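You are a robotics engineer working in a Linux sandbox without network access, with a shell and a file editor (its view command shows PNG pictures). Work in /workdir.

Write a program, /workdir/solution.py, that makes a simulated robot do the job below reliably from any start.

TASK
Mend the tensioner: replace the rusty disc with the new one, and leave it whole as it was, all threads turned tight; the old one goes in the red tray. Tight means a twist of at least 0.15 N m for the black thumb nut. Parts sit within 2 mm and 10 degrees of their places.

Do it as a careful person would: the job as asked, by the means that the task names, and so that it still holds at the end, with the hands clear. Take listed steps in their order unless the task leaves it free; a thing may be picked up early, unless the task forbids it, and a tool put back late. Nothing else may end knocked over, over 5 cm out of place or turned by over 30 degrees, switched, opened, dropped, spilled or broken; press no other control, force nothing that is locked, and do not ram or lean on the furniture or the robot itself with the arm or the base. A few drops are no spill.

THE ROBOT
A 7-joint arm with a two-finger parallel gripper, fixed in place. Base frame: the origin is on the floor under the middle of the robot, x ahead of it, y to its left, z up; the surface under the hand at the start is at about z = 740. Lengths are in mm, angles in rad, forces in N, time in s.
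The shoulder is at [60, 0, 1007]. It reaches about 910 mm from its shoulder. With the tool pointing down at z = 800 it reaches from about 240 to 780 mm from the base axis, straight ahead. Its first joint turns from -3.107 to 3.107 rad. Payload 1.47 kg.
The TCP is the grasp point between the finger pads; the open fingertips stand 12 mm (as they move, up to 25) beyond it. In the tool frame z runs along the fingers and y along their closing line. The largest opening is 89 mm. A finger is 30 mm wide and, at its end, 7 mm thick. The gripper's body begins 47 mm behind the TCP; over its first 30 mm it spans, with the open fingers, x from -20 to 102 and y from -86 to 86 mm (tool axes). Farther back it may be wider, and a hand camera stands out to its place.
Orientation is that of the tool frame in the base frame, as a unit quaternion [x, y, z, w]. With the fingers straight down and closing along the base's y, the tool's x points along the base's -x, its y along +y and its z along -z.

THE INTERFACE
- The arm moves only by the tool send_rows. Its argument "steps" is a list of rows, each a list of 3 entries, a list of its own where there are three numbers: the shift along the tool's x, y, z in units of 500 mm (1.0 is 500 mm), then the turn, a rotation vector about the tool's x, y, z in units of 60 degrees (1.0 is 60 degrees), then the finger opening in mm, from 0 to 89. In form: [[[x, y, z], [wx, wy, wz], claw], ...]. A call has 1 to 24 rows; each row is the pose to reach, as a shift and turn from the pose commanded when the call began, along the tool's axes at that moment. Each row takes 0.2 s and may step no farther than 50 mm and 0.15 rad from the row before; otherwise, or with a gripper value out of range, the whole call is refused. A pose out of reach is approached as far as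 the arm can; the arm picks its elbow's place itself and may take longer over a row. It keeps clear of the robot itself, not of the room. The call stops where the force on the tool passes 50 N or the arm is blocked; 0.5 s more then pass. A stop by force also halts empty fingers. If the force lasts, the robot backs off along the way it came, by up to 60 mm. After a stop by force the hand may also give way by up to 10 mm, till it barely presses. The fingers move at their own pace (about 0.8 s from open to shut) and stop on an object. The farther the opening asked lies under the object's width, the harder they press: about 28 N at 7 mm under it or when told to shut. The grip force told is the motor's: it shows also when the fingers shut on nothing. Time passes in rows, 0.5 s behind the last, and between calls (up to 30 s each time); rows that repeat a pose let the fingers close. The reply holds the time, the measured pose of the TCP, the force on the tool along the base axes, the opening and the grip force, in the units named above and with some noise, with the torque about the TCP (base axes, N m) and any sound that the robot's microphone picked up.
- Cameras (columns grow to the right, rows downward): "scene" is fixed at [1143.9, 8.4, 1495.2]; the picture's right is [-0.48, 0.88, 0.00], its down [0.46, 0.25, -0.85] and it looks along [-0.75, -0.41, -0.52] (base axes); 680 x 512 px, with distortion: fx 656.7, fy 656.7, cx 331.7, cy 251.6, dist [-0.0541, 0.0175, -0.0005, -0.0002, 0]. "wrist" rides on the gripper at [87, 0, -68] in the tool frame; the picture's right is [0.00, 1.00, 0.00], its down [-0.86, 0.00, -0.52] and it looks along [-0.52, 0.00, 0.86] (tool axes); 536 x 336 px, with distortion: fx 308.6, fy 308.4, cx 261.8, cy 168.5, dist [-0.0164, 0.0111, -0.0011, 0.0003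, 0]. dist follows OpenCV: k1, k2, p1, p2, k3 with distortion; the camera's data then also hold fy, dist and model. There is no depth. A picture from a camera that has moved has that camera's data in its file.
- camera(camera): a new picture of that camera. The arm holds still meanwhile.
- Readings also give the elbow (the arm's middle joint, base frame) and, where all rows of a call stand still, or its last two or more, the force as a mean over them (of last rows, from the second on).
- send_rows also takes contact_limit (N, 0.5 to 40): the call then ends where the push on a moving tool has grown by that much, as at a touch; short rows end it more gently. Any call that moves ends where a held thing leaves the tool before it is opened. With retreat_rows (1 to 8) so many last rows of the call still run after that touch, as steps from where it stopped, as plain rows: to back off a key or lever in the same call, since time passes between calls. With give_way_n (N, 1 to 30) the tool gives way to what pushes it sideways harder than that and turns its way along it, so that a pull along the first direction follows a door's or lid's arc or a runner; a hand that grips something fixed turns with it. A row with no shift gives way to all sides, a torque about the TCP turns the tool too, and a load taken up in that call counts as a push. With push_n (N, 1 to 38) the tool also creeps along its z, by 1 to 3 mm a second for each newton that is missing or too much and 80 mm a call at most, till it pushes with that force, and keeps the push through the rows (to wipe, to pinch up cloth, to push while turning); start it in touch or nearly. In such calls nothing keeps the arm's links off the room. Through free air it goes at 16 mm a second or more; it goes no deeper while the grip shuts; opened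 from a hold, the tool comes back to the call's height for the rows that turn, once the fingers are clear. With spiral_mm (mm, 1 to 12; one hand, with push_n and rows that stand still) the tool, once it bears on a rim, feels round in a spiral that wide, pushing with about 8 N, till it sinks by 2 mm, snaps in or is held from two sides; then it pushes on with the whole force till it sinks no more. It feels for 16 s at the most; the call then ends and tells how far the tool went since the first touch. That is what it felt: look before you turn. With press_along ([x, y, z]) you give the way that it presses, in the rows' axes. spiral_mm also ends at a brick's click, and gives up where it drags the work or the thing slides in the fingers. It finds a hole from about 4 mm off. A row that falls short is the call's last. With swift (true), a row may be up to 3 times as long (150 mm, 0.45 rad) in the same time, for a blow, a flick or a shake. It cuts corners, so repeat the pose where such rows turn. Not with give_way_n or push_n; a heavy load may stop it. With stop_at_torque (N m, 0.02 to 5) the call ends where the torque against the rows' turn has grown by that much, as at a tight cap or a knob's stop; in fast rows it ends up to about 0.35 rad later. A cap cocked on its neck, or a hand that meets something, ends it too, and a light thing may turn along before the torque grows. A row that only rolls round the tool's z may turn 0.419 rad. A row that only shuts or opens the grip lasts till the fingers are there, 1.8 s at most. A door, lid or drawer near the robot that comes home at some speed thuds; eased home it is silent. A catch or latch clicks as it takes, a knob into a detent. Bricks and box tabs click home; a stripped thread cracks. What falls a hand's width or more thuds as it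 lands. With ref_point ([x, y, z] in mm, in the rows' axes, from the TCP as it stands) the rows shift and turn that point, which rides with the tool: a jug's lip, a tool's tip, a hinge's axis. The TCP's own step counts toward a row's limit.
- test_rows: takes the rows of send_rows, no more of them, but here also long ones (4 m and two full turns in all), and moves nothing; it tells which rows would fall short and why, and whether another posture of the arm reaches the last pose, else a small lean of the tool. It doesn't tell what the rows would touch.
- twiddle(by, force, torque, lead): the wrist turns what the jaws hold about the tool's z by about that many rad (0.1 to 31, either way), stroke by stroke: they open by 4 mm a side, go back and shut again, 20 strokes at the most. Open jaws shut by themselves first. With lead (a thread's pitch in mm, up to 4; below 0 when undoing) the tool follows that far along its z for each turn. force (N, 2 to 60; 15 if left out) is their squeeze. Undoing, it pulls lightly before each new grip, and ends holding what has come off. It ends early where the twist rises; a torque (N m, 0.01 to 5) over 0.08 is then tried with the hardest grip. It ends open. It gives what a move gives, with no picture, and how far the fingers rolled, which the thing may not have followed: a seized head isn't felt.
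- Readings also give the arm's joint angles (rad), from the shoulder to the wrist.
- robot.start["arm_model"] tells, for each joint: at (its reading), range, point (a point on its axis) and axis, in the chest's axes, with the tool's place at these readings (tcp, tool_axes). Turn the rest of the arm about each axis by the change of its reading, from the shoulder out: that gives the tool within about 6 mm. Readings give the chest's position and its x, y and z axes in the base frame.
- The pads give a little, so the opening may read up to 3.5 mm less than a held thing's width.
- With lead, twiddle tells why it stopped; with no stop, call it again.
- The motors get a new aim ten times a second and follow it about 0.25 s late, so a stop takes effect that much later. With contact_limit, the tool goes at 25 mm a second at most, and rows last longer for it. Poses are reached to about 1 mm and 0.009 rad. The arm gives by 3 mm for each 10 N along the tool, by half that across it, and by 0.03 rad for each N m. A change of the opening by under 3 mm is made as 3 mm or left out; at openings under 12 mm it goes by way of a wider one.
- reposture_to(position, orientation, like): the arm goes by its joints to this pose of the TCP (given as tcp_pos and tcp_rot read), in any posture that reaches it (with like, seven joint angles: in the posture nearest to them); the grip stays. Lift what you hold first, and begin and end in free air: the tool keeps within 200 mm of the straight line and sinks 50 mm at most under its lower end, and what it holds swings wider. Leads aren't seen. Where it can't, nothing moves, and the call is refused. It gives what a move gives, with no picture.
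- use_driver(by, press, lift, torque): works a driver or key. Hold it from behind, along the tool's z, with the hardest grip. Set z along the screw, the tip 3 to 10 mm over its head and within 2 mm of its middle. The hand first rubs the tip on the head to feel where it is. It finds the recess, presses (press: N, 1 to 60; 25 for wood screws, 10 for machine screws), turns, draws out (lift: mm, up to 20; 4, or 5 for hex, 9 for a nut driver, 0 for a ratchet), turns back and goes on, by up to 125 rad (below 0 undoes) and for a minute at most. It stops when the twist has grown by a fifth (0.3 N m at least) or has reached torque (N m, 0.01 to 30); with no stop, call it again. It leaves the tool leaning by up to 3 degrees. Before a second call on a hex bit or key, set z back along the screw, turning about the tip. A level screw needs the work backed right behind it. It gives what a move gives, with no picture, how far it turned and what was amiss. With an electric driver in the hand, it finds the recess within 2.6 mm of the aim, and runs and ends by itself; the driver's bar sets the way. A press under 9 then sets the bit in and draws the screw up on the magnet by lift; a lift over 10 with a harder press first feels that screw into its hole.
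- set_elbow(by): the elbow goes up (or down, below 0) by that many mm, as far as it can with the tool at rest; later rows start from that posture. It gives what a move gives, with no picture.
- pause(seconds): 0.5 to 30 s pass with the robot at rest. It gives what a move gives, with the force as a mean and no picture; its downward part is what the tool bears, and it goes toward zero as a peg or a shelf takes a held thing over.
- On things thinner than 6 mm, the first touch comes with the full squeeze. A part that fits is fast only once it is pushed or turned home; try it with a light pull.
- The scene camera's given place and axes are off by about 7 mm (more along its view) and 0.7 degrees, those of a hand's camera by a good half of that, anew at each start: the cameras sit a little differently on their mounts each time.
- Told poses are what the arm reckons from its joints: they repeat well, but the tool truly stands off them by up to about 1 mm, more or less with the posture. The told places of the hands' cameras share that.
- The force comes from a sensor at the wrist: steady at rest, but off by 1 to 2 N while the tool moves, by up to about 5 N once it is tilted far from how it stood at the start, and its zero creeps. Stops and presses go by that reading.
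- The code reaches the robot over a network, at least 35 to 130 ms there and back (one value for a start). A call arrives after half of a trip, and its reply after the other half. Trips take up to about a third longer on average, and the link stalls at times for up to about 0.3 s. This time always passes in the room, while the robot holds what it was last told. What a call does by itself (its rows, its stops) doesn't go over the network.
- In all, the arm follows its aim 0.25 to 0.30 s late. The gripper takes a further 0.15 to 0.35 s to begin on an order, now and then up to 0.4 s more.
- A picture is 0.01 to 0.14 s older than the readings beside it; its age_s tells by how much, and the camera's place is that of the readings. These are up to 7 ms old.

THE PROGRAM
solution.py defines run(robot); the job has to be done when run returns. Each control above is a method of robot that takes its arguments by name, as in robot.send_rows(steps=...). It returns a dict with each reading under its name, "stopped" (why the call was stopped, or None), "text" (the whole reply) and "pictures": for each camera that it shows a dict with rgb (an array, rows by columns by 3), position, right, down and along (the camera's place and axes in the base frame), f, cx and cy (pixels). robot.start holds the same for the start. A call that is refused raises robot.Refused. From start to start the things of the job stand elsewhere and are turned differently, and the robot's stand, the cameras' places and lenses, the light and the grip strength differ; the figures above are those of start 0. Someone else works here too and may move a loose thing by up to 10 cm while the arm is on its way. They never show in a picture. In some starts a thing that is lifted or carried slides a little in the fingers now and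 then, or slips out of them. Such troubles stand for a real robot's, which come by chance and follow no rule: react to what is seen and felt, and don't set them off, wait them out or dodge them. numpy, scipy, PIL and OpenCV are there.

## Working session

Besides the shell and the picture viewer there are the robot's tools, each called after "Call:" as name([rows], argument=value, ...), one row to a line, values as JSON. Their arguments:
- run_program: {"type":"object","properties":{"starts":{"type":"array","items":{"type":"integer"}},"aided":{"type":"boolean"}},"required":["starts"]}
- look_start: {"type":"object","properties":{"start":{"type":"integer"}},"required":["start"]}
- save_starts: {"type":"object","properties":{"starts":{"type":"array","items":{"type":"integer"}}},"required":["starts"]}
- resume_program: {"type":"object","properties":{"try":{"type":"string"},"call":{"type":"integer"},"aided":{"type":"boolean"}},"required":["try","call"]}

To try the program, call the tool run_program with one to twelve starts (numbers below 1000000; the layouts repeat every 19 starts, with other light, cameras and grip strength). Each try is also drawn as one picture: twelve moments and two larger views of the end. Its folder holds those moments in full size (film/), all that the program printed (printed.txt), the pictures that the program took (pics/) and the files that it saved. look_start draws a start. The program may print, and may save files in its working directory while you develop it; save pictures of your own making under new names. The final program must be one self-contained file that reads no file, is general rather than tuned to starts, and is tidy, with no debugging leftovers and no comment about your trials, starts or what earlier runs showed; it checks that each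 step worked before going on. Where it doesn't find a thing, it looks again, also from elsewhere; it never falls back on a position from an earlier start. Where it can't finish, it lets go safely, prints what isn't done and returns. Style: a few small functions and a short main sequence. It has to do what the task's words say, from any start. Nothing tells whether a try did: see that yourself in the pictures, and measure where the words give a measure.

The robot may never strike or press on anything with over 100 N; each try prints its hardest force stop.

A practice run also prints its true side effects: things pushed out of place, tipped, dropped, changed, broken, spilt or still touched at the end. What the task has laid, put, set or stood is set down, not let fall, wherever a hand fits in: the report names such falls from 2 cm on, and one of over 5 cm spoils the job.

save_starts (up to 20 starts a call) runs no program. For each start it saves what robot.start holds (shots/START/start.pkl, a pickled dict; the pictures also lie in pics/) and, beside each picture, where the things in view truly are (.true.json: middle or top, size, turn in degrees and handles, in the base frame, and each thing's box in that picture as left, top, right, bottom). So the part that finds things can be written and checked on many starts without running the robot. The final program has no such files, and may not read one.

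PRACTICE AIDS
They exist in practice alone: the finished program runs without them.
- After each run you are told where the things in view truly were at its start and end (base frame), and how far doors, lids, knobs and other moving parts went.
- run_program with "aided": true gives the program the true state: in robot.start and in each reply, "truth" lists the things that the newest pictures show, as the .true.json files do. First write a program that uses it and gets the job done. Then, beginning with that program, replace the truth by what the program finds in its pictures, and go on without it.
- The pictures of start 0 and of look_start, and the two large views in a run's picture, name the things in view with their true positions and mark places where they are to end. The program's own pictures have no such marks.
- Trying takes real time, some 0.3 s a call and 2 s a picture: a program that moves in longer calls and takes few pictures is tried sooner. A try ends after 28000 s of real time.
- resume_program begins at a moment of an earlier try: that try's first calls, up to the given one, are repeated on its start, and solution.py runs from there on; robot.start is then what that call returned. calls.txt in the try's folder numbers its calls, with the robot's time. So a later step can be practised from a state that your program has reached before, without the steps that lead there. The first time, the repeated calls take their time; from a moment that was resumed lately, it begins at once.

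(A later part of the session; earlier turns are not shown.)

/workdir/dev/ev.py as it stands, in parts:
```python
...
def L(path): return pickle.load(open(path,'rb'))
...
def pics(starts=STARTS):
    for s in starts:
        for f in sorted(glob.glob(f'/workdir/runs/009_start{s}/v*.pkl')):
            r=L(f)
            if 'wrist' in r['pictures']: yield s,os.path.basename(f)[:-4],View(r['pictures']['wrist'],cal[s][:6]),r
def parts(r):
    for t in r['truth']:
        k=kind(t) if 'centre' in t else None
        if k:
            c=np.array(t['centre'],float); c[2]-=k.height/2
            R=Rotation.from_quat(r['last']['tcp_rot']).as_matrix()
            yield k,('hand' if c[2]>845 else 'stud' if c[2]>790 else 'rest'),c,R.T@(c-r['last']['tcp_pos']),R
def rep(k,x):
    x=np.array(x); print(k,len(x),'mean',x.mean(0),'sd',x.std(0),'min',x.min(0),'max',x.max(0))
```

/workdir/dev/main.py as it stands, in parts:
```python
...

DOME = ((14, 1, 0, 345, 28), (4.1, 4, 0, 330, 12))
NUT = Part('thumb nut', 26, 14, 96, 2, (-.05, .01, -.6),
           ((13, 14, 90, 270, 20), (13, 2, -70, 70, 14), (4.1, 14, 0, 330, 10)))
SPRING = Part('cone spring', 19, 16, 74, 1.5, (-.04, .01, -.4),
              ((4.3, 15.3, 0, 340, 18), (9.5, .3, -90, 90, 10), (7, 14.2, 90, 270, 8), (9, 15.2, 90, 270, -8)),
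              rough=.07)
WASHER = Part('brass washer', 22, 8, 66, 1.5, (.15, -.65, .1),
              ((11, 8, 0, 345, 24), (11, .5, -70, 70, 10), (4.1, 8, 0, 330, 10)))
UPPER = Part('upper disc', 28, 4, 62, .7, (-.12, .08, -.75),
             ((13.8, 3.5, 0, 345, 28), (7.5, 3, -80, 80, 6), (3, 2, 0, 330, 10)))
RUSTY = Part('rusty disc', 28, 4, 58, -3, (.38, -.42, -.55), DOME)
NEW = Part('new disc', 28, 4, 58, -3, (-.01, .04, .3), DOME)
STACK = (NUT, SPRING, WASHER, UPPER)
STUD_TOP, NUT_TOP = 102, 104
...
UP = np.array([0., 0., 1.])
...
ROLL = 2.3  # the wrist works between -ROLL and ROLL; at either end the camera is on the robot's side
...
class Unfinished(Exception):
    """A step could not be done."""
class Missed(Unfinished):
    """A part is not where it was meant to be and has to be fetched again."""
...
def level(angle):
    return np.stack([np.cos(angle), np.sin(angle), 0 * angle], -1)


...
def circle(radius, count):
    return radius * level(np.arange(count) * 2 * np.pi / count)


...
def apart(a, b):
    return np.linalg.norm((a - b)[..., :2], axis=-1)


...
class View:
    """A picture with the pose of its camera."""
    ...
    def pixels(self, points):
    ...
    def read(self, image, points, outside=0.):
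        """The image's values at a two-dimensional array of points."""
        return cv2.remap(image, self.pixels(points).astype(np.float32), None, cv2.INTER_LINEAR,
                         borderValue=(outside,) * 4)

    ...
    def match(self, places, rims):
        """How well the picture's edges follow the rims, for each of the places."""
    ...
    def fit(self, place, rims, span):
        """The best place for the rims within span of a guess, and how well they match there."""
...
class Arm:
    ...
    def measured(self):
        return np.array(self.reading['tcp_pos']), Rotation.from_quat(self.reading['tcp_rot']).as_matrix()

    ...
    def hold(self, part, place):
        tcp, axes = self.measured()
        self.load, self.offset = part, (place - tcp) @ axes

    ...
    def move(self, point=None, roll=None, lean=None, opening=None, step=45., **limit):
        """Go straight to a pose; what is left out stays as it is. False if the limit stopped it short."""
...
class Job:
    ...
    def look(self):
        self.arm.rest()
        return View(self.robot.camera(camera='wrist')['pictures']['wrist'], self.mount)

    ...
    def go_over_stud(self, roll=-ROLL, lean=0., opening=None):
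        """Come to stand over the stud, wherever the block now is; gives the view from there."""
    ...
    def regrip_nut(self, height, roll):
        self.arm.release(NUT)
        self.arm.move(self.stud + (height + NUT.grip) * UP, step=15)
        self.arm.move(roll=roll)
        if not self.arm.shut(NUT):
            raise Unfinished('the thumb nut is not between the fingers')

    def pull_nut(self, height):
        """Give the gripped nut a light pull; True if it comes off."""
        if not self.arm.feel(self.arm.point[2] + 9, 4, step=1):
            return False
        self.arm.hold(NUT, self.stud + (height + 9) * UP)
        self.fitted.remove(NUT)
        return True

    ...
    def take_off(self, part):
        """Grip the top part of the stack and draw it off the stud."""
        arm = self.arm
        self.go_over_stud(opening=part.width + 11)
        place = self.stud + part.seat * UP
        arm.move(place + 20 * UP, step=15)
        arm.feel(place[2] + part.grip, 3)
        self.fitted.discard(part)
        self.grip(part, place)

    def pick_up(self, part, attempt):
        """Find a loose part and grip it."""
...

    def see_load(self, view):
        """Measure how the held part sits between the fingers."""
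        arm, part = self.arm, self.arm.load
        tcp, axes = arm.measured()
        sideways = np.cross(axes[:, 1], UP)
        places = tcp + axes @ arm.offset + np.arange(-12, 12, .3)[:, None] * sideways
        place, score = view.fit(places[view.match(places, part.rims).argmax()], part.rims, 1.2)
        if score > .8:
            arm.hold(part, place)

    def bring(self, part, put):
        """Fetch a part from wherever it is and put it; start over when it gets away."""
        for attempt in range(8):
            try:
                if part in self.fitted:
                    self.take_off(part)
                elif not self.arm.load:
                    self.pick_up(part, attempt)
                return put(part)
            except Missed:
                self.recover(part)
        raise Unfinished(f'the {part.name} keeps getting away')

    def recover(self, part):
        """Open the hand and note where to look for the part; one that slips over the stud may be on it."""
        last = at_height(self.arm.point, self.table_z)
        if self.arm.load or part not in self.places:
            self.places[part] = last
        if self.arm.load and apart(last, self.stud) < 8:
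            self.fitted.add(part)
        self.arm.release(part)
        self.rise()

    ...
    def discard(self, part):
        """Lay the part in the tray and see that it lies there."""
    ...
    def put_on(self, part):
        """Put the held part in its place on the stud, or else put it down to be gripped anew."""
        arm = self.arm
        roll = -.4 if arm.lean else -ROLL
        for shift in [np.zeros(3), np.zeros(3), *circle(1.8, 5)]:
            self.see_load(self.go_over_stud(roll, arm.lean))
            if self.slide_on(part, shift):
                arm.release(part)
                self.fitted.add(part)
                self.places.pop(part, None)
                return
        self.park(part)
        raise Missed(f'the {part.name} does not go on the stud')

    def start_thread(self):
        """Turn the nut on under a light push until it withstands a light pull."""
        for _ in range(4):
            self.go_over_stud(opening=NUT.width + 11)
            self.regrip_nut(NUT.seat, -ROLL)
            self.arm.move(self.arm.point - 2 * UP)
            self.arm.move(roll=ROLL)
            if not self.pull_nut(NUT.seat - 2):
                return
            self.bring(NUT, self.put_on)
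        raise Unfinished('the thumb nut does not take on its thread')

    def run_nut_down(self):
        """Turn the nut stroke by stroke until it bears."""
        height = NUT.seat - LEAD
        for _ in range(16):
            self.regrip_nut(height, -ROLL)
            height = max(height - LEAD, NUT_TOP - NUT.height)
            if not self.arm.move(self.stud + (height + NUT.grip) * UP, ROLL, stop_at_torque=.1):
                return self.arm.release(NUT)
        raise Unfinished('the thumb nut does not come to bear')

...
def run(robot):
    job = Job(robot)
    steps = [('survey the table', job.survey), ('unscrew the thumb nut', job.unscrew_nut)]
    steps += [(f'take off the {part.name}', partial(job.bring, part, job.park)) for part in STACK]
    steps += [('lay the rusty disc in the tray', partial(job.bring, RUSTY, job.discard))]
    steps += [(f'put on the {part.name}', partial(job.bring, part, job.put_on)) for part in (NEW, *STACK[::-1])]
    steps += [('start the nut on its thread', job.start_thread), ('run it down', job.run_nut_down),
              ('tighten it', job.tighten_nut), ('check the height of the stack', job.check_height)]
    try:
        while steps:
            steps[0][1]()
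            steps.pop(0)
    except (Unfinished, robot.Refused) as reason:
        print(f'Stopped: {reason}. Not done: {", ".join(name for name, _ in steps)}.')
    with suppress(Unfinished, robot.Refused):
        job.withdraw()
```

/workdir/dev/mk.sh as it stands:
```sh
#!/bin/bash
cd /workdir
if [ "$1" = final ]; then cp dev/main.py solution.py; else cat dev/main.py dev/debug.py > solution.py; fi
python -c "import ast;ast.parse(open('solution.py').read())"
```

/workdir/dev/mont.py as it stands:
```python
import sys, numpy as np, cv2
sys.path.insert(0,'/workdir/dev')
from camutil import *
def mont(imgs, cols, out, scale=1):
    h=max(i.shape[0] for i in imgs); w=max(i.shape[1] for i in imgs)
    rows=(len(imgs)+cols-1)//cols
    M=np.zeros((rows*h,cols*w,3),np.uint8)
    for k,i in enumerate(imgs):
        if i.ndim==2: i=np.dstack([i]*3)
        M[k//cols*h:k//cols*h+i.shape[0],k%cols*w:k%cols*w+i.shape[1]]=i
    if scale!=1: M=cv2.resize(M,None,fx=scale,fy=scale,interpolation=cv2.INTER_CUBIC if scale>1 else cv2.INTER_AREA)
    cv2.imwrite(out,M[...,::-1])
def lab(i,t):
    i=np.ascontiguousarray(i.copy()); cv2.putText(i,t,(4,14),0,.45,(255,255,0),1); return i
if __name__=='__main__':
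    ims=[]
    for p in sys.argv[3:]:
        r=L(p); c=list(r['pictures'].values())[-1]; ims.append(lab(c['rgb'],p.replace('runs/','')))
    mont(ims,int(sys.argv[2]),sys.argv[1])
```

View /tmp/m.png

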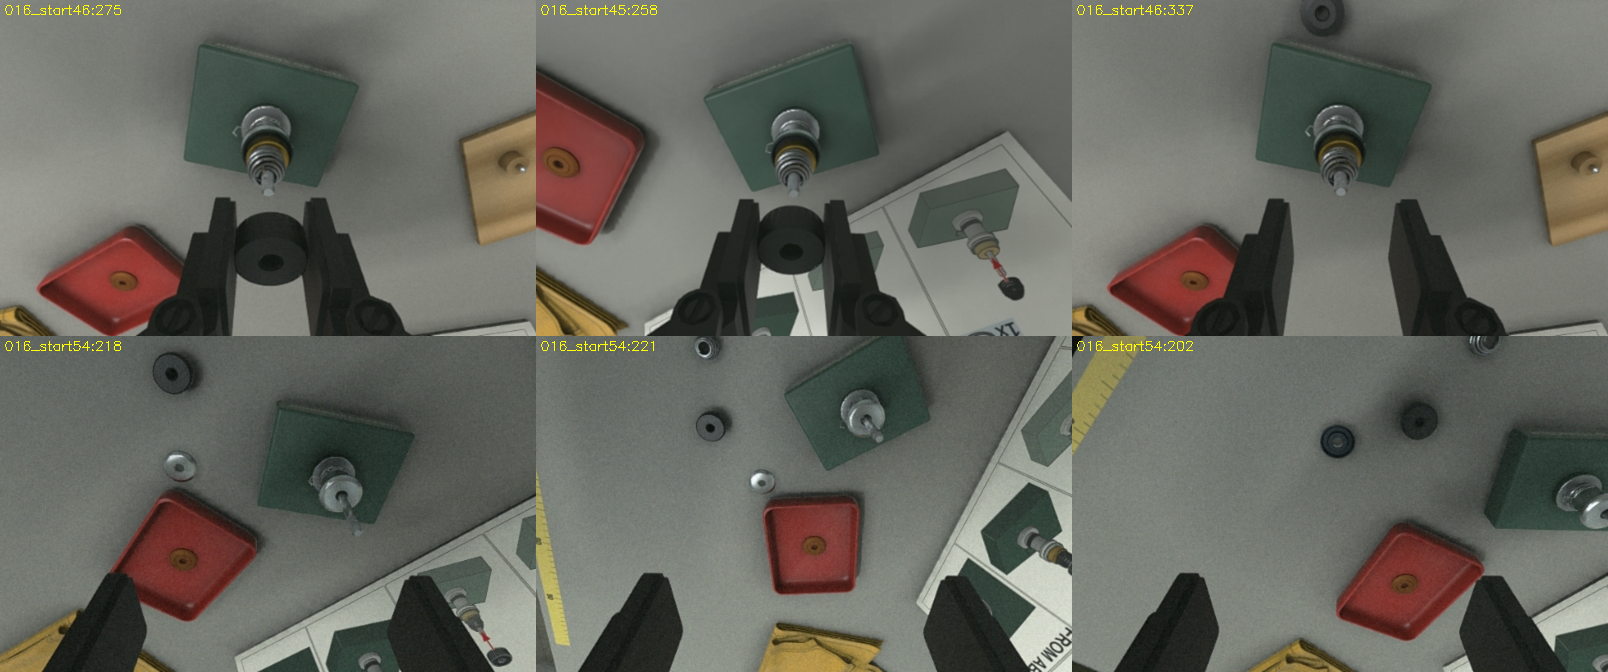

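```bash
cd /workdir/dev; cat > mkhand.py <<'E'
from ev import *
data=[]
for f in sorted(glob.glob('/workdir/runs/01[2-9]_*/v*.pkl')+glob.glob('/workdir/runs/02*/v*.pkl')):
    r=L(f)
    if 'truth' not in r or r['last'] is None: continue
    for k,where,c,rel,R in parts(r):
        if where=='hand' and np.linalg.norm(rel)<45:
            data.append((f[14:-4],k.name,c,rel,R,dict(pictures=r['pictures'],mount=r['mount'],stud=r['stud'],last=r['last'])))
pickle.dump(data,open('/tmp/hand.pkl','wb')); print(len(data))
E
python mkhand.py; cat > t_hand.py <<'E'
from ev import *
P={p.name:p for p in (NUT,SPRING,WASHER,UPPER,NEW,RUSTY)}
out={}
for n,k,c,rel,R,r in L('/tmp/hand.pkl'):
    part=P[k]
    if part is RUSTY: continue
    v=View(r['pictures']['wrist'],r['mount']); sw=np.cross(R[:,1],UP)
    best=(0,)
    prof=[]
    for h in np.arange(-7,7.1,.5):
        g=c+h*UP+np.arange(-12,12,.3)[:,None]*sw; s=v.match(g,part.rims); p,sc=v.fit(g[s.argmax()],part.rims,.6); prof.append(sc)
        if sc>best[0]: best=(sc,p)
    e=(best[1]-c)@R
    out.setdefault(k,[]).append((*e,best[0],best[0]-prof[14],rel[2]))
    if 'start46' in n and part is NUT: print(n,e,np.round(prof[::2],2))
for k,x in out.items(): rep(k,x)
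E
python t_hand.py
```

```text
197
016_start46/v275 [-2.84  0.57  1.49] [1.19 1.31 1.53 1.72 1.84 1.91 1.89 1.73 1.45 1.12 0.98 0.91 0.89 0.87 0.87]
016_start46/v286 [-3.29  1.04  1.52] [1.11 1.27 1.52 1.72 1.86 1.95 1.94 1.78 1.49 1.12 0.9  0.89 0.85 0.88 0.89]
016_start46/v297 [-2.61  0.6   1.51] [1.21 1.36 1.56 1.73 1.86 1.92 1.89 1.72 1.42 1.09 0.94 0.93 0.88 0.89 0.9 ]
016_start46/v308 [-3.39  0.35  1.49] [1.16 1.26 1.47 1.69 1.84 1.95 1.95 1.81 1.51 1.18 1.01 0.92 0.91 0.88 0.87]
016_start46/v319 [-3.24  0.51  1.01] [1.13 1.2  1.4  1.63 1.82 1.93 1.97 1.87 1.6  1.24 0.96 0.91 0.88 0.87 0.88]
016_start46/v330 [-2.47  0.13  1.49] [1.15 1.39 1.61 1.75 1.86 1.92 1.88 1.68 1.36 1.07 0.93 0.91 0.9  0.87 0.91]
new disc 32 mean [ 0.04  0.02 -0.9   1.37  0.06 21.88] sd [1.86 0.67 1.64 0.14 0.07 0.66] min [-7.07 -1.56 -3.51  0.96  0.   20.1 ] max [ 4.19  1.41  6.22  1.57  0.25 23.  ]
upper disc 33 mean [-1.11  0.04 -0.01  1.88  0.02 25.2 ] sd [1.19 0.69 1.14 0.05 0.02 0.42] min [-3.22 -1.52 -2.    1.76  0.   24.2 ] max [ 1.06  1.43  2.    2.    0.06 26.1 ]
brass washer 33 mean [-2.76 -0.08  2.24  1.69  0.11 25.7 ] sd [1.15 0.68 0.9  0.1  0.06 0.57] min [-5.53 -1.25 -0.    1.47  0.   24.8 ] max [ 0.03  1.12  3.5   1.86  0.23 27.7 ]
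cone spring 33 mean [-2.08  0.16  1.44  1.21  0.1  25.84] sd [2.3  0.69 2.76 0.11 0.07 0.58] min [-7.76 -1.59 -5.5   0.98  0.   23.9 ] max [ 3.3   1.24  7.    1.42  0.35 27.3 ]
thumb nut 34 mean [-3.37  0.11  2.35  1.97  0.32 24.77] sd [1.13 0.72 0.99 0.11 0.21 1.4 ] min [-6.12 -1.45  0.51  1.68  0.01 21.5 ] max [-1.39  1.39  4.49  2.15  0.87 26.4 ]
```

```bash
cd /workdir/dev; cat > t_hand2.py <<'E'
from ev import *
P={p.name:p for p in (NUT,SPRING,WASHER,UPPER,NEW)}
D={}
for n,k,c,rel,R,r in L('/tmp/hand.pkl'):
    if k in P: D.setdefault(k,[]).append((View(r['pictures']['wrist'],r['mount']),c))
for k,ds in D.items():
    part=P[k]; ds=ds[::2]
    rims=[list(r) for r in part.rims]
    for it in range(3):
        ps=[v.fit(c,rims,1.8)[0] for v,c in ds]
        for r in rims:
            if r[4]<0: continue
            cand=np.arange(-.8,.81,.1)
            sc=[np.mean([v.match(p[None],[[r[0]+d,*r[1:]]]).item() for (v,c),p in zip(ds,ps)]) for d in cand]
            r[0]=round(r[0]+cand[np.argmax(sc)],2)
            if it==2: print('   ',r,'%.2f'%max(sc))
    fits=[v.fit(c,rims,1.8) for v,c in ds]
    print(k,rims,'score',np.mean([f[1] for f in fits]).round(2),'was',np.mean([v.fit(c,part.rims,1.8)[1] for v,c in ds]).round(2),
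      'toward cam',np.mean([(f[0]-c)@((v.origin-c)*[1,1,0])/apart(v.origin,c) for f,(v,c) in zip(fits,ds)]).round(2))
E
python t_hand2.py
cat > t_crop.py <<'E'
from ev import *
P={p.name:p for p in (NUT,SPRING,WASHER,UPPER,NEW)}
ims=[];cnt={}
for n,k,c,rel,R,r in L('/tmp/hand.pkl')[::-1]:
    if k not in P or cnt.get(k,0)>=2: continue
    cnt[k]=cnt.get(k,0)+1
    v=View(r['pictures']['wrist'],r['mount']); part=P[k]; p,_=v.fit(c,part.rims,1.8)
    u=v.pixels(c+part.height/2*UP); x,y=int(u[0]),int(u[1]); im=r['pictures']['wrist']['rgb']
    crop=cv2.resize(im[y-48:y+48,x-48:x+48],None,fx=4,fy=4,interpolation=cv2.INTER_CUBIC)
    crop=(255*(crop/255.)**.6).astype(np.uint8)
    a0=np.arctan2(*(v.origin-p)[1::-1])
    for rad,h,f,l,m in part.rims:
        for q in v.pixels(p+rad*level(a0+np.radians(np.linspace(f,l,abs(m))))+h*UP):
            q=((q-[x-48,y-48]+.5)*4).astype(int); cv2.circle(crop,(int(q[0]),int(q[1])),1,(255,0,0),-1)
    ims.append((k,lab(crop,k)))
mont([i for _,i in sorted(ims,key=lambda t:t[0])],4,'/tmp/m.png')
E
python t_crop.py
```

```text
    [np.float64(14.1), 1, 0, 345, 28] 1.16
    [np.float64(4.2), 4, 0, 330, 12] 1.82
new disc [[np.float64(14.1), 1, 0, 345, 28], [np.float64(4.2), 4, 0, 330, 12]] score 1.36 was 1.34 toward cam -0.71
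    [np.float64(13.8), 3.5, 0, 345, 28] 2.00
    [np.float64(7.4), 3, -80, 80, 6] 1.76
    [np.float64(3.5), 2, 0, 330, 10] 1.77
upper disc [[np.float64(13.8), 3.5, 0, 345, 28], [np.float64(7.4), 3, -80, 80, 6], [np.float64(3.5), 2, 0, 330, 10]] score 1.91 was 1.86 toward cam -1.09
    [np.float64(10.5), 8, 0, 345, 24] 1.72
    [np.float64(10.9), 0.5, -70, 70, 10] 1.74
    [np.float64(4.3), 8, 0, 330, 10] 2.15
brass washer [[np.float64(10.5), 8, 0, 345, 24], [np.float64(10.9), 0.5, -70, 70, 10], [np.float64(4.3), 8, 0, 330, 10]] score 1.82 was 1.56 toward cam -0.39
    [np.float64(5.2), 15.3, 0, 340, 18] 1.61
    [np.float64(9.3), 0.3, -90, 90, 10] 1.62
    [np.float64(6.4), 14.2, 90, 270, 8] 1.58
cone spring [[np.float64(5.2), 15.3, 0, 340, 18], [np.float64(9.3), 0.3, -90, 90, 10], [np.float64(6.4), 14.2, 90, 270, 8], [9, 15.2, 90, 270, -8]] score 1.55 was 1.14 toward cam -0.45
    [np.float64(12.6), 14, 90, 270, 20] 1.86
    [np.float64(12.5), 2, -70, 70, 14] 2.20
    [np.float64(4.2), 14, 0, 330, 10] 1.61
thumb nut [[np.float64(12.6), 14, 90, 270, 20], [np.float64(12.5), 2, -70, 70, 14], [np.float64(4.2), 14, 0, 330, 10]] score 1.91 was 1.63 toward cam -0.66
```

View /tmp/m.png

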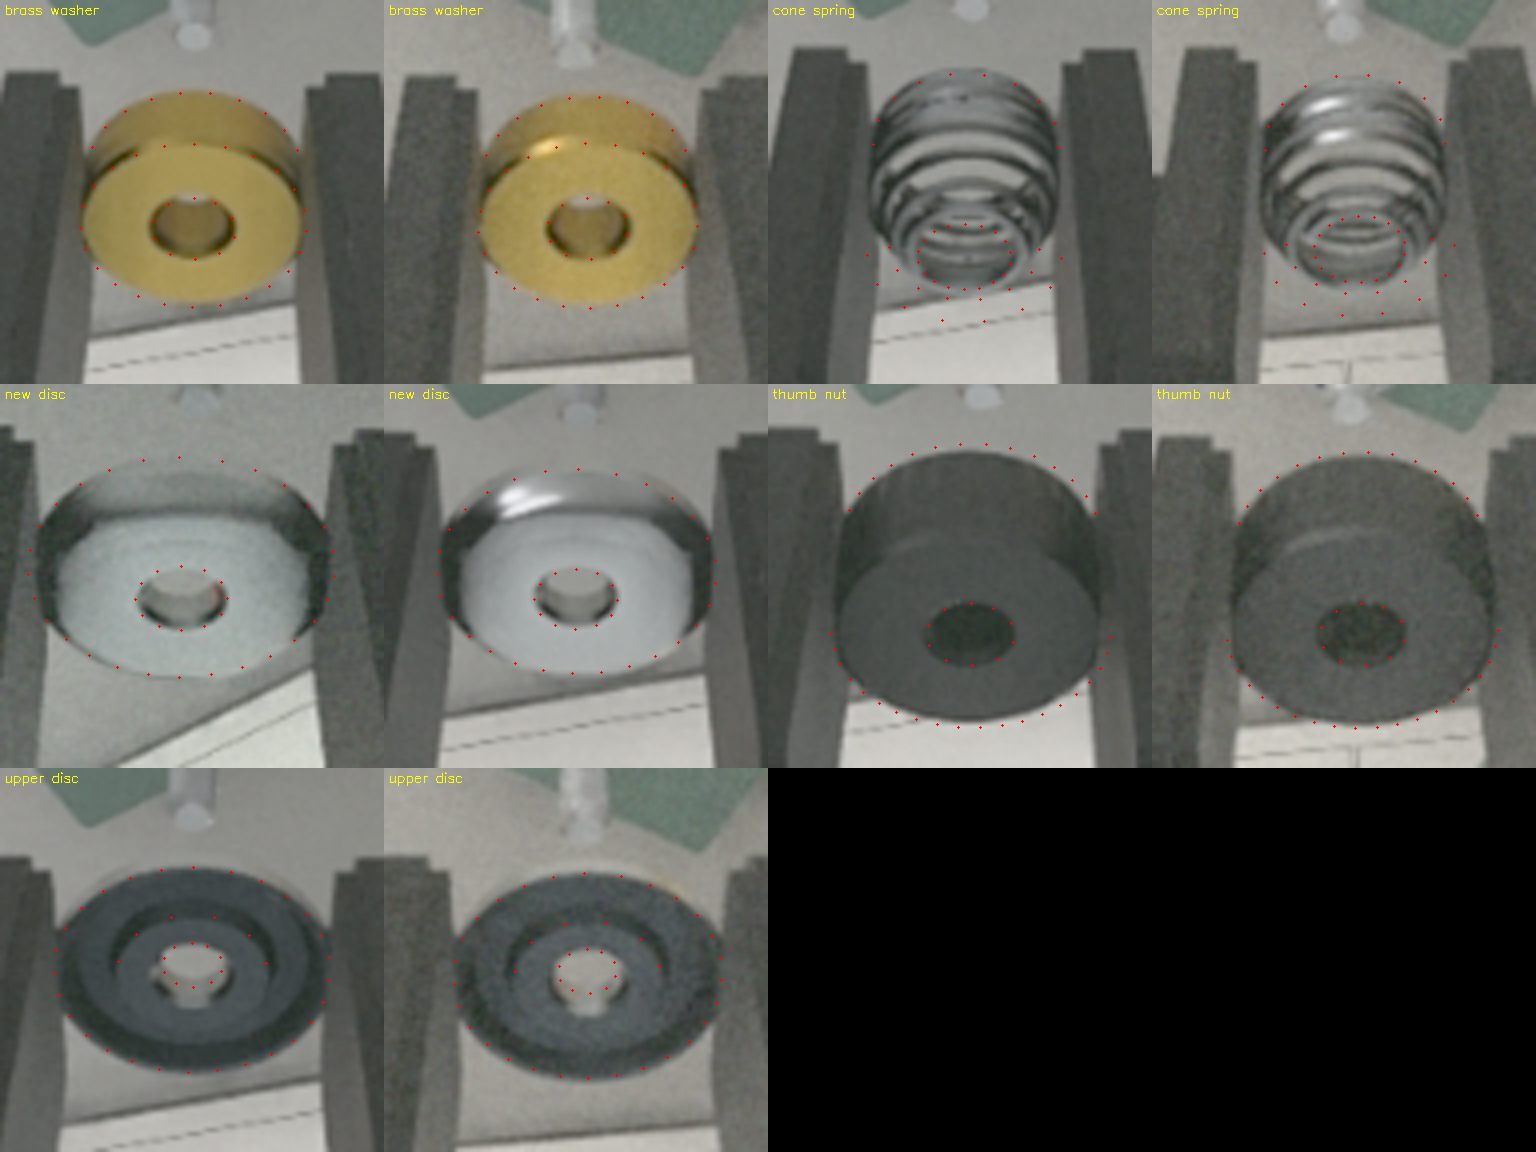

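```bash
cd /workdir/dev; cat > t_hand3.py <<'E'
from ev import *
NEWR={'thumb nut':((12.6,14,90,270,20),(12.5,2,-70,70,14),(4.2,14,0,330,10)),
'brass washer':((10.5,8,0,345,24),(10.9,.5,-70,70,10),(4.3,8,0,330,10)),
'cone spring':((5,15.3,0,340,18),(9.3,.3,-90,90,10),(6.4,14.2,90,270,8),(9,15.2,90,270,-8)),
'upper disc':((13.8,3.5,0,345,28),(7.4,3,-80,80,6),(3.5,2,0,330,10)),
'new disc':((14,1,0,345,28),(4.2,4,0,330,12))}
if __name__=='__main__':
  rng=np.random.default_rng(0)
  D=[(n,k,c,R,View(r['pictures']['wrist'],r['mount'])) for n,k,c,rel,R,r in L('/tmp/hand.pkl') if k in NEWR]
  def see(v,rims,exp,sw,w):
    shifts=(np.arange(-10,10.1,.3)[:,None,None]*sw+np.arange(-6,6.1,.5)[:,None]*UP).reshape(-1,3)
    fits=[]
    for h in np.arange(-6,6.1,1):
        g=exp+h*UP+np.arange(-10,10.1,.3)[:,None]*sw
        fits.append(v.fit(g[v.match(g,rims).argmax()],rims,1.2))
    return max(fits,key=lambda f:f[1]-w*np.linalg.norm(f[0]-exp))
  for w in (.03,.06,.1):
    print('w',w)
    for slide in (0,3.5):
        out={}
        for n,k,c,R,v in D:
            sw=np.cross(R[:,1],UP); a=rng.uniform(0,7)
            exp=c+slide*(np.cos(a)*sw+np.sin(a)*UP)+rng.normal(0,.5,3)
            p,s=see(v,NEWR[k],exp,sw,w); out.setdefault(k,[]).append((*((p-c)@R),s))
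        for k,x in out.items():
            x=np.array(x); print('  ',slide,k[:6],'x %.1f+-%.1f max %.1f   z %.1f+-%.1f max %.1f  score min %.2f'%(x[:,0].mean(),x[:,0].std(),abs(x[:,0]).max(),x[:,2].mean(),x[:,2].std(),abs(x[:,2]).max(),x[:,3].min()))
E
time python t_hand3.py
cat > t_rest.py <<'E'
from ev import *
from t_hand3 import NEWR
out={}
for i,f in enumerate(sorted(glob.glob('/workdir/runs/01[356]_*/v*.pkl'))):
    r=L(f)
    if 'truth' not in r or r['last'] is None or int(f[-7:-4])<30 or i%2: continue
    v=View(r['pictures']['wrist'],r['mount'])
    for k,w,c,rel,R in parts(r):
        u=v.pixels(c)
        if w!='rest' or k is RUSTY or not(30<u[0]<505 and 30<u[1]<200): continue
        d=np.linalg.norm(v.origin-c); away=(c-v.origin)*[1,1,0]; away/=np.linalg.norm(away)
        for tag,rims in (('old',k.rims),('new',NEWR[k.name])):
            p,s=v.fit(c,rims,6); out.setdefault((k.name,'near' if d<190 else 'far',tag),[]).append(((p-c)@away,apart(p,c),s))
for k in sorted(out):
    x=np.array(out[k]); print(k,len(x),'bias %.1f'%np.median(x[:,0]),'err',np.percentile(x[:,1],[50,95]),'score',np.percentile(x[:,2],[2,10,50]))
E
python t_rest.py
```

```text
w 0.03
   0 new di x -0.4+-1.5 max 6.9   z -0.4+-1.5 max 6.0  score min 0.99
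   0 upper  x -1.0+-0.8 max 2.8   z -0.3+-0.8 max 1.5  score min 1.82
   0 brass  x -0.5+-0.9 max 2.5   z 0.1+-0.7 max 1.6  score min 1.55
   0 cone s x 0.1+-0.8 max 2.4   z -0.7+-0.8 max 2.3  score min 1.28
   0 thumb  x -0.9+-1.0 max 3.2   z 0.0+-0.9 max 2.3  score min 1.67
   3.5 new di x -0.3+-1.5 max 5.7   z -0.6+-1.6 max 5.2  score min 1.06
   3.5 upper  x -1.2+-1.2 max 3.3   z -0.1+-1.2 max 3.2  score min 1.80
   3.5 brass  x -0.5+-1.0 max 2.6   z 0.1+-0.9 max 1.6  score min 1.54
   3.5 cone s x 0.2+-1.2 max 2.9   z -0.8+-0.9 max 2.2  score min 1.27
   3.5 thumb  x -0.8+-1.2 max 3.8   z -0.1+-0.9 max 1.8  score min 1.66
w 0.06
   0 new di x -0.3+-0.7 max 1.5   z -0.5+-0.6 max 1.7  score min 1.22
   0 upper  x -0.8+-0.8 max 2.5   z -0.5+-0.7 max 1.8  score min 1.80
   0 brass  x -0.4+-0.8 max 1.6   z -0.1+-0.6 max 1.5  score min 1.54
   0 cone s x 0.0+-0.9 max 2.2   z -0.7+-0.7 max 1.9  score min 1.27
   0 thumb  x -0.8+-0.9 max 2.8   z -0.0+-0.7 max 1.8  score min 1.67
   3.5 new di x -0.2+-1.1 max 2.6   z -0.7+-1.4 max 4.0  score min 0.64
   3.5 upper  x -1.0+-1.4 max 3.3   z -0.3+-1.2 max 2.6  score min 1.81
   3.5 brass  x -0.2+-1.1 max 2.6   z -0.2+-1.1 max 2.2  score min 1.52
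   3.5 cone s x 0.3+-1.1 max 2.3   z -0.9+-1.3 max 3.1  score min 1.25
   3.5 thumb  x -0.9+-1.2 max 3.3   z 0.0+-1.0 max 2.9  score min 1.66
w 0.1
   0 new di x -0.4+-0.9 max 3.0   z -0.5+-0.7 max 2.0  score min 0.70
   0 upper  x -0.7+-0.7 max 2.5   z -0.6+-0.7 max 1.8  score min 1.76
   0 brass  x -0.3+-0.7 max 1.8   z -0.2+-0.7 max 1.7  score min 1.49
   0 cone s x -0.2+-0.7 max 1.6   z -0.5+-0.6 max 1.9  score min 0.91
   0 thumb  x -0.7+-0.8 max 2.2   z -0.2+-0.7 max 1.4  score min 1.67
   3.5 new di x -0.9+-1.8 max 4.4   z 0.1+-1.5 max 3.2  score min 0.70
   3.5 upper  x -1.0+-1.4 max 3.9   z -0.2+-1.4 max 2.8  score min 1.80
   3.5 brass  x -0.4+-1.2 max 3.0   z -0.1+-1.2 max 2.5  score min 1.49
   3.5 cone s x -0.2+-1.3 max 3.5   z -0.4+-1.2 max 3.2  score min 1.27
   3.5 thumb  x -0.7+-1.2 max 3.6   z -0.2+-1.1 max 2.8  score min 1.60
('brass washer', 'far', 'new') 53 bias -0.3 err [1.   2.95] score [1.37 1.45 1.59]
('brass washer', 'far', 'old') 53 bias -0.2 err [0.98 2.85] score [1.43 1.5  1.6 ]
('brass washer', 'near', 'new') 17 bias 0.2 err [1.08 2.  ] score [1.19 1.44 1.59]
('brass washer', 'near', 'old') 17 bias 0.0 err [1.03 1.94] score [1.39 1.54 1.65]
('cone spring', 'far', 'new') 82 bias 0.6 err [1.19 2.48] score [0.93 1.01 1.21]
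('cone spring', 'far', 'old') 82 bias 0.4 err [1.09 2.31] score [1.   1.09 1.35]
('cone spring', 'near', 'new') 20 bias 0.9 err [1.44 2.99] score [1.03 1.06 1.17]
('cone spring', 'near', 'old') 20 bias 0.7 err [1.37 2.67] score [1.06 1.14 1.26]
('new disc', 'far', 'new') 35 bias 0.5 err [1.25 2.88] score [1.04 1.16 1.63]
('new disc', 'far', 'old') 35 bias 0.5 err [1.3  2.88] score [1.04 1.18 1.63]
('new disc', 'near', 'new') 16 bias 0.4 err [1.14 2.03] score [1.64 1.64 1.82]
('new disc', 'near', 'old') 16 bias 0.4 err [1.14 2.05] score [1.64 1.65 1.83]
('thumb nut', 'far', 'new') 74 bias 0.2 err [0.99 1.73] score [1.52 1.6  1.78]
('thumb nut', 'far', 'old') 74 bias -0.1 err [0.93 1.66] score [1.57 1.61 1.76]
('thumb nut', 'near', 'new') 34 bias 0.4 err [0.97 2.16] score [1.33 1.39 1.55]
('thumb nut', 'near', 'old') 34 bias 0.2 err [0.96 2.08] score [1.37 1.41 1.52]
('upper disc', 'far', 'new') 17 bias 0.2 err [0.81 1.81] score [1.63 1.65 1.82]
('upper disc', 'far', 'old') 17 bias 0.3 err [0.9  1.91] score [1.64 1.66 1.85]
('upper disc', 'near', 'new') 15 bias 1.0 err [1.22 1.89] score [1.67 1.71 1.78]
('upper disc', 'near', 'old') 15 bias 1.0 err [1.33 1.91] score [1.76 1.8  1.9 ]
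real	0m42.311s
user	0m41.051s
sys	0m1.424s
```

```bash
cd /workdir/dev; python - <<'E'
s=open('main.py').read()
def rep(a,b):
    global s
    assert s.count(a)==1,a
    s=s.replace(a,b)
rep("((14, 1, 0, 345, 28), (4.1, 4, 0, 330, 12))","((14, 1, 0, 345, 28), (4.2, 4, 0, 330, 12))")
rep("((13, 14, 90, 270, 20), (13, 2, -70, 70, 14), (4.1, 14, 0, 330, 10))","((12.6, 14, 90, 270, 20), (12.5, 2, -70, 70, 14), (4.2, 14, 0, 330, 10))")
rep("((4.3, 15.3, 0, 340, 18), (9.5, .3, -90, 90, 10), (7, 14.2, 90, 270, 8), (9, 15.2, 90, 270, -8))","((4.7, 15.3, 0, 340, 18), (9.4, .3, -90, 90, 10), (6.5, 14.2, 90, 270, 8), (9, 15.2, 90, 270, -8))")
rep("((11, 8, 0, 345, 24), (11, .5, -70, 70, 10), (4.1, 8, 0, 330, 10))","((10.6, 8, 0, 345, 24), (10.9, .5, -70, 70, 10), (4.2, 8, 0, 330, 10))")
rep("((13.8, 3.5, 0, 345, 28), (7.5, 3, -80, 80, 6), (3, 2, 0, 330, 10))","((13.8, 3.5, 0, 345, 28), (7.4, 3, -80, 80, 6), (3.3, 2, 0, 330, 10))")
i=s.index("    def see_load"); j=s.index("    def bring")
s=s[:i]+'''    def see_load(self, view):
        """Measure how the held part sits between the fingers; it may have slid along the pads."""
        arm, part = self.arm, self.arm.load
        tcp, axes = arm.measured()
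        expected = tcp + axes @ arm.offset
        row = expected + np.arange(-10, 10, .3)[:, None] * np.cross(axes[:, 1], UP)
        rows = [row + height * UP for height in range(-6, 7)]
        fits = [view.fit(places[view.match(places, part.rims).argmax()], part.rims, 1.2) for places in rows]
        place, score = max(fits, key=lambda fit: fit[1] - .06 * np.linalg.norm(fit[0] - expected))
        if score > .8:
            arm.hold(part, place)

'''+s[j:]
rep("""        if self.arm.load and apart(last, self.stud) < 8:
            self.fitted.add(part)
""","""        self.fitted.discard(part)
        if self.arm.load and apart(last, self.stud) < 8:
            self.fitted.add(part)
""")
rep("[np.zeros(3), np.zeros(3), *circle(1.8, 5)]","[np.zeros(3), *circle(1.5, 3)]")
rep("raise Unfinished('the thumb nut is not between the fingers')","raise Missed('the thumb nut is not between the fingers')")
i=s.index("    def start_thread"); j=s.index("    def run_nut_down")
s=s[:i]+'''    def start_thread(self, nut):
        """Put the held nut on and turn it under a light push until it withstands a light pull."""
        for _ in range(4):
            self.put_on(nut)
            self.go_over_stud(opening=nut.width + 11)
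            self.regrip_nut(nut.seat, -ROLL)
            self.arm.move(self.arm.point - 2 * UP)
            self.arm.move(roll=ROLL)
            if not self.pull_nut(nut.seat - 2):
                return
        raise Unfinished('the thumb nut does not take on its thread')

'''+s[j:]
rep("""for part in (NEW, *STACK[::-1])]
    steps += [('start the nut on its thread', job.start_thread), ('run it down', job.run_nut_down),
              ('tighten it', job.tighten_nut), ('check the height of the stack', job.check_height)]
""","""for part in (NEW, UPPER, WASHER, SPRING)]
    steps += [('start the nut on its thread', partial(job.bring, NUT, job.start_thread)),
              ('run it down', job.run_nut_down), ('tighten it', job.tighten_nut),
              ('check the height of the stack', job.check_height)]
""")
open('main.py','w').write(s)
E
grep -n "parking_spots" ../runs/016_start54/log.txt | cut -c1-400; sed -n 205,222p ../runs/016_start54/calls.txt | cut -c1-100
cat > x_flip.py <<'E'


def _state(job):
    job.mount = np.array(MOUNT); job.stud = np.array(STUD); job.spots = [np.array(s) for s in SPOTS]
    job.fitted = set()
def _run(robot):
    job = Job(robot); _state(job); arm = job.arm
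    job.places[NEW] = np.array([91., -406., job.table_z])
    job.pick_up(NEW, 0)
    job.see_load(job.go_over_stud())
    x = arm.axes[:, 0].copy(); top = job.stud + STUD_TOP * UP
    for dx, dz in ((10, 3), (10, -3), (10, -6), (8, -9), (6, -10), (6, 16), (-14, 16), (-14, -7), (-6, -7), (0, -7), (5, -6), (10, -4), (10, -1), (10, 20)):
        arm.move(top - dx * x - dz * -UP, step=1.5, contact_limit=10)
        job.look()
E
python - <<'E'
import pickle
r=pickle.load(open('/workdir/runs/016_start54/v218.pkl','rb'))
open('/workdir/dev/x_state.py','w').write(f"\nMOUNT={r['mount'].tolist()}\nSTUD={r['stud'].tolist()}\nSPOTS=[[83.,-322.,740.]]\n")
E
cat main.py debug.py x_state.py x_flip.py > ../solution.py
```

```text
49:  35.5    > parking_spots (.,.,.,.,.,.,.) [ 193.7 -468.6  740. ]
50:  35.5    < parking_spots ([ 139.7 -348.6  740. ],[ 202.7 -336.6  740. ],[ 262.7 -357.6  740. ],[  82.7 -321.6  740. ],[ 223.7 -276.6  740. ],[  22.7 -342.6  740. ],[ 295.7 -411.6  740. ],[ 319.7 -330.6  740. ]) cpu 0.1
205 307.3 s pause
206 307.3 s camera
207 308.2 s send_rows
208 310.6 s send_rows
209 312.4 s send_rows
210 313.2 s send_rows
211 314.6 s send_rows
212 317.7 s send_rows
213 319.5 s send_rows
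214 321.2 s send_rows
215 322.5 s send_rows
216 323.8 s send_rows
217 324.9 s pause
218 324.9 s camera
219 327.3 s send_rows
220 328.4 s pause
221 328.4 s camera
222 331.2 s send_rows
```

Call:
resume_program(try="016_start54", call=216, aided=true)

```text
start 54: the program crashed; ended at 353 s after 24 calls; force stops 0; side effects: none; picture: runs/017_start54/film.png
truly, at the start (base frame, mm): green service block middle [195.0, -468.0, 791.0], turned 135.0 degrees; disc middle [388.0, -473.0, 760.0], turned 0.0 degrees; disc middle [195.0, -468.0, 804.0], turned 135.0 degrees; brass pressure washer middle [195.0, -468.0, 810.0], turned 135.0 degrees; cone spring middle [195.0, -468.0, 822.0], turned 135.0 degrees; black thumb nut middle [195.0, -468.0, 837.0], turned 135.0 degrees; rusty disc middle [195.0, -468.0, 800.0], turned 135.0 degrees; red tray top [28.0, -479.0, 744.0], turned -161.0 degrees; peg board middle [448.0, -503.0, 752.0], turned -180.0 degrees
truly, at the end (base frame, mm): green service block middle [195.0, -468.0, 791.0], turned 135.0 degrees; disc middle [195.0, -468.0, 800.0], turned 30.0 degrees; disc middle [194.0, -509.0, 770.0], turned -21.0 degrees; brass pressure washer middle [263.0, -357.0, 744.0], turned -85.0 degrees; cone spring middle [203.0, -336.0, 748.0], turned 142.0 degrees; black thumb nut middle [139.0, -349.0, 747.0], turned -14.0 degrees; rusty disc middle [27.0, -482.0, 746.0], turned 118.0 degrees; red tray top [28.0, -479.0, 744.0], turned -161.0 degrees; red tray middle [28.0, -479.0, 751.0], turned -161.0 degrees; tensioner leaflet middle [190.0, -713.0, 873.0], turned -173.0 degrees; peg board middle [448.0, -503.0, 752.0], turned -180.0 degrees
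Traceback (most recent call last):
  File "solution.py", line 835, in run
    try: _run(_Proxy(robot))
         ~~~~^^^^^^^^^^^^^^^
  File "solution.py", line 854, in _run
    arm.move(top - dx * x - dz * -UP, step=1.5, contact_limit=10)
    ~~~~~~~~^^^^^^^^^^^^^^^^^^^^^^^^^^^^^^^^^^^^^^^^^^^^^^^^^^^^^
  File "solution.py", line 391, in move
    return all(self.follow(poses[first:first + 23], limit) for first in range(0, count, 23))
  File "solution.py", line 391, in <genexpr>
    return all(self.follow(poses[first:first + 23], limit) for first in range(0, count, 23))
               ~~~~~~~~~~~^^^^^^^^^^^^^^^^^^^^^^^^^^^^^^^^
  File "solution.py", line 409, in follow
    self.check_load()
    ~~~~~~~~~~~~~~~^^
  File "solution.py", line 369, in check_load
    raise Missed(f'the {self.load.name} has slipped')
<run_path>.Missed: the new disc has slipped
```

```bash
cd /workdir; sed -E 's/ j \[[^]]*\]//; s/ +/ /g' runs/017_start54/log.txt | grep "#\|inhand\|hold" | cut -c1-170
```

```text
 324.8 #1 send_ 2 p [ 91.5 -405.4 914.7] F [ 0.1 0.4 -0.1] T [-0.05, 0.0, 0.02] w 88.9 
 325.9 #2 pause 0 p [ 91.9 -405.8 914.7] F [0.2 0.2 0. ] T [-0.04, 0.01, 0.02] w 88.9 
 325.9 #3 camera ('green', [195.0, -468.0, 791.0], 0, 135) ('disc', [195.0, -468.0, 800.0], 0) ('disc', [91.0, -406.0, 742.0], 0) ('brass', [263.0, -357.0, 744.0], 0) ('c
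 327.5 #4 send_ 1 p [ 91.3 -405. 890.2] F [0.1 0.1 0.2] T [-0.01, 0.0, 0.02] w 38.4 
 328.8 #5 send_ 4 p [ 91. -404.8 809.3] F [0.1 0. 0. ] T [0.02, -0.01, 0.02] w 38.4 
 329.9 #6 pause 0 p [ 90.9 -404.9 809.6] F [0.2 0.2 0.1] T [-0.02, 0.02, 0.02] w 38.4 
 329.9 #7 camera
 330.8 #8 send_ 1 p [ 89.9 -405.8 804.7] F [-0.1 0.1 0.1] T [-0.01, -0.03, 0.02] w 38.4 
 333.2 #9 send_ 9 contact=3 p [ 89.9 -406.2 771.1] F [-0.2 0.2 0.1] T [-0.02, -0.05, 0.02] w 38.4 
 335.0 #10 send_ 6 contact=3 p [ 89.8 -406.6 764.2] F [-0.2 0.2 0.2] T [-0.03, -0.04, 0.03] w 38.4 stopped in row 6: the force on the tool changed by as much a
 335.8 #11 send_ 1 p [ 89.7 -406.7 765.2] F [ 0.1 0.2 -0.2] T [-0.04, 0.0, 0.02] w 38.4 
 337.2 #12 send_ 1 p [ 89.7 -406.8 765.4] F [-0. 0.4 0.3] T [-0.06, -0.04, 0.02] w 27.7 
 337.2 hold new disc [ 89.7 -406.6 740. ] offset [ 0.1 -0.1 25.4]
 340.4 #13 send_ 13 contact=12 p [ 89.5 -406.4 815.3] F [ 0.2 0.2 -0.3] T [-0.02, 0.02, 0.02] w 27.7 
 341.9 #14 send_ 5 p [ 90.3 -406.1 890.4] F [-0.1 0.1 -0.1] T [-0.01, -0.02, 0.01] w 27.7 
 343.5 #15 send_ 5 p [ 194. -469. 890.1] F [0. 0.1 0.1] T [-0.02, -0.02, 0.02] w 27.7 
 344.5 #16 pause 0 p [ 194.5 -468.8 889.7] F [ 0. 0.3 -0.2] T [-0.04, -0.02, 0.01] w 27.7 
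 344.5 #17 camera ('disc', [195.0, -468.0, 867.0], 0)
 344.5 inhand disc [ 0.8 0.1 -0.7] tilt 0
 344.5 hold new disc [ 194. -468.9 864.3] offset [-0.4 -0.4 25.4]
 348.3 #18 send_ 15 contact=10 p [ 188.8 -477. 870.3] F [0. 0.2 0. ] T [-0.03, -0.01, 0.02] w 27.7 
 349.3 #19 pause 0 p [ 188.8 -477. 870.2] F [-0.1 0.2 -0.1] T [-0.01, -0.04, 0.01] w 27.7 
 349.3 #20 camera ('disc', [190.0, -476.0, 847.0], 0)
 349.3 inhand disc [ 1.8 0.9 -0.2] tilt 0
 350.8 #21 send_ 4 contact=10 p [ 189.3 -478. 867.3] F [-0.5 1.5 5.1] T [0.1, -0.03, 0.03] w 27.7 
 351.8 #22 pause 0 p [ 189.3 -478.1 867.3] F [-0.4 1.6 5.3] T [0.1, -0.02, 0.03] w 27.7 
 351.8 #23 camera ('disc', [190.0, -477.0, 844.0], 1)
 351.8 inhand disc [ 1.7 0.4 -0.1] tilt 1
 352.9 #24 send_ 2 contact=10 p [ 189.4 -476.8 861. ] F [ 0.1 -0.1 0.1] T [0.03, 0.01, 0.02] w 16.3 stopped in row 2: the held thing left the tool; the commande stopped i
```

```bash
cd /workdir; dev/mk.sh; du -sh runs; df -h . | tail -1
```

```text
1.8G	runs
/dev/vda        252G  3.4G   78G   5% /
```

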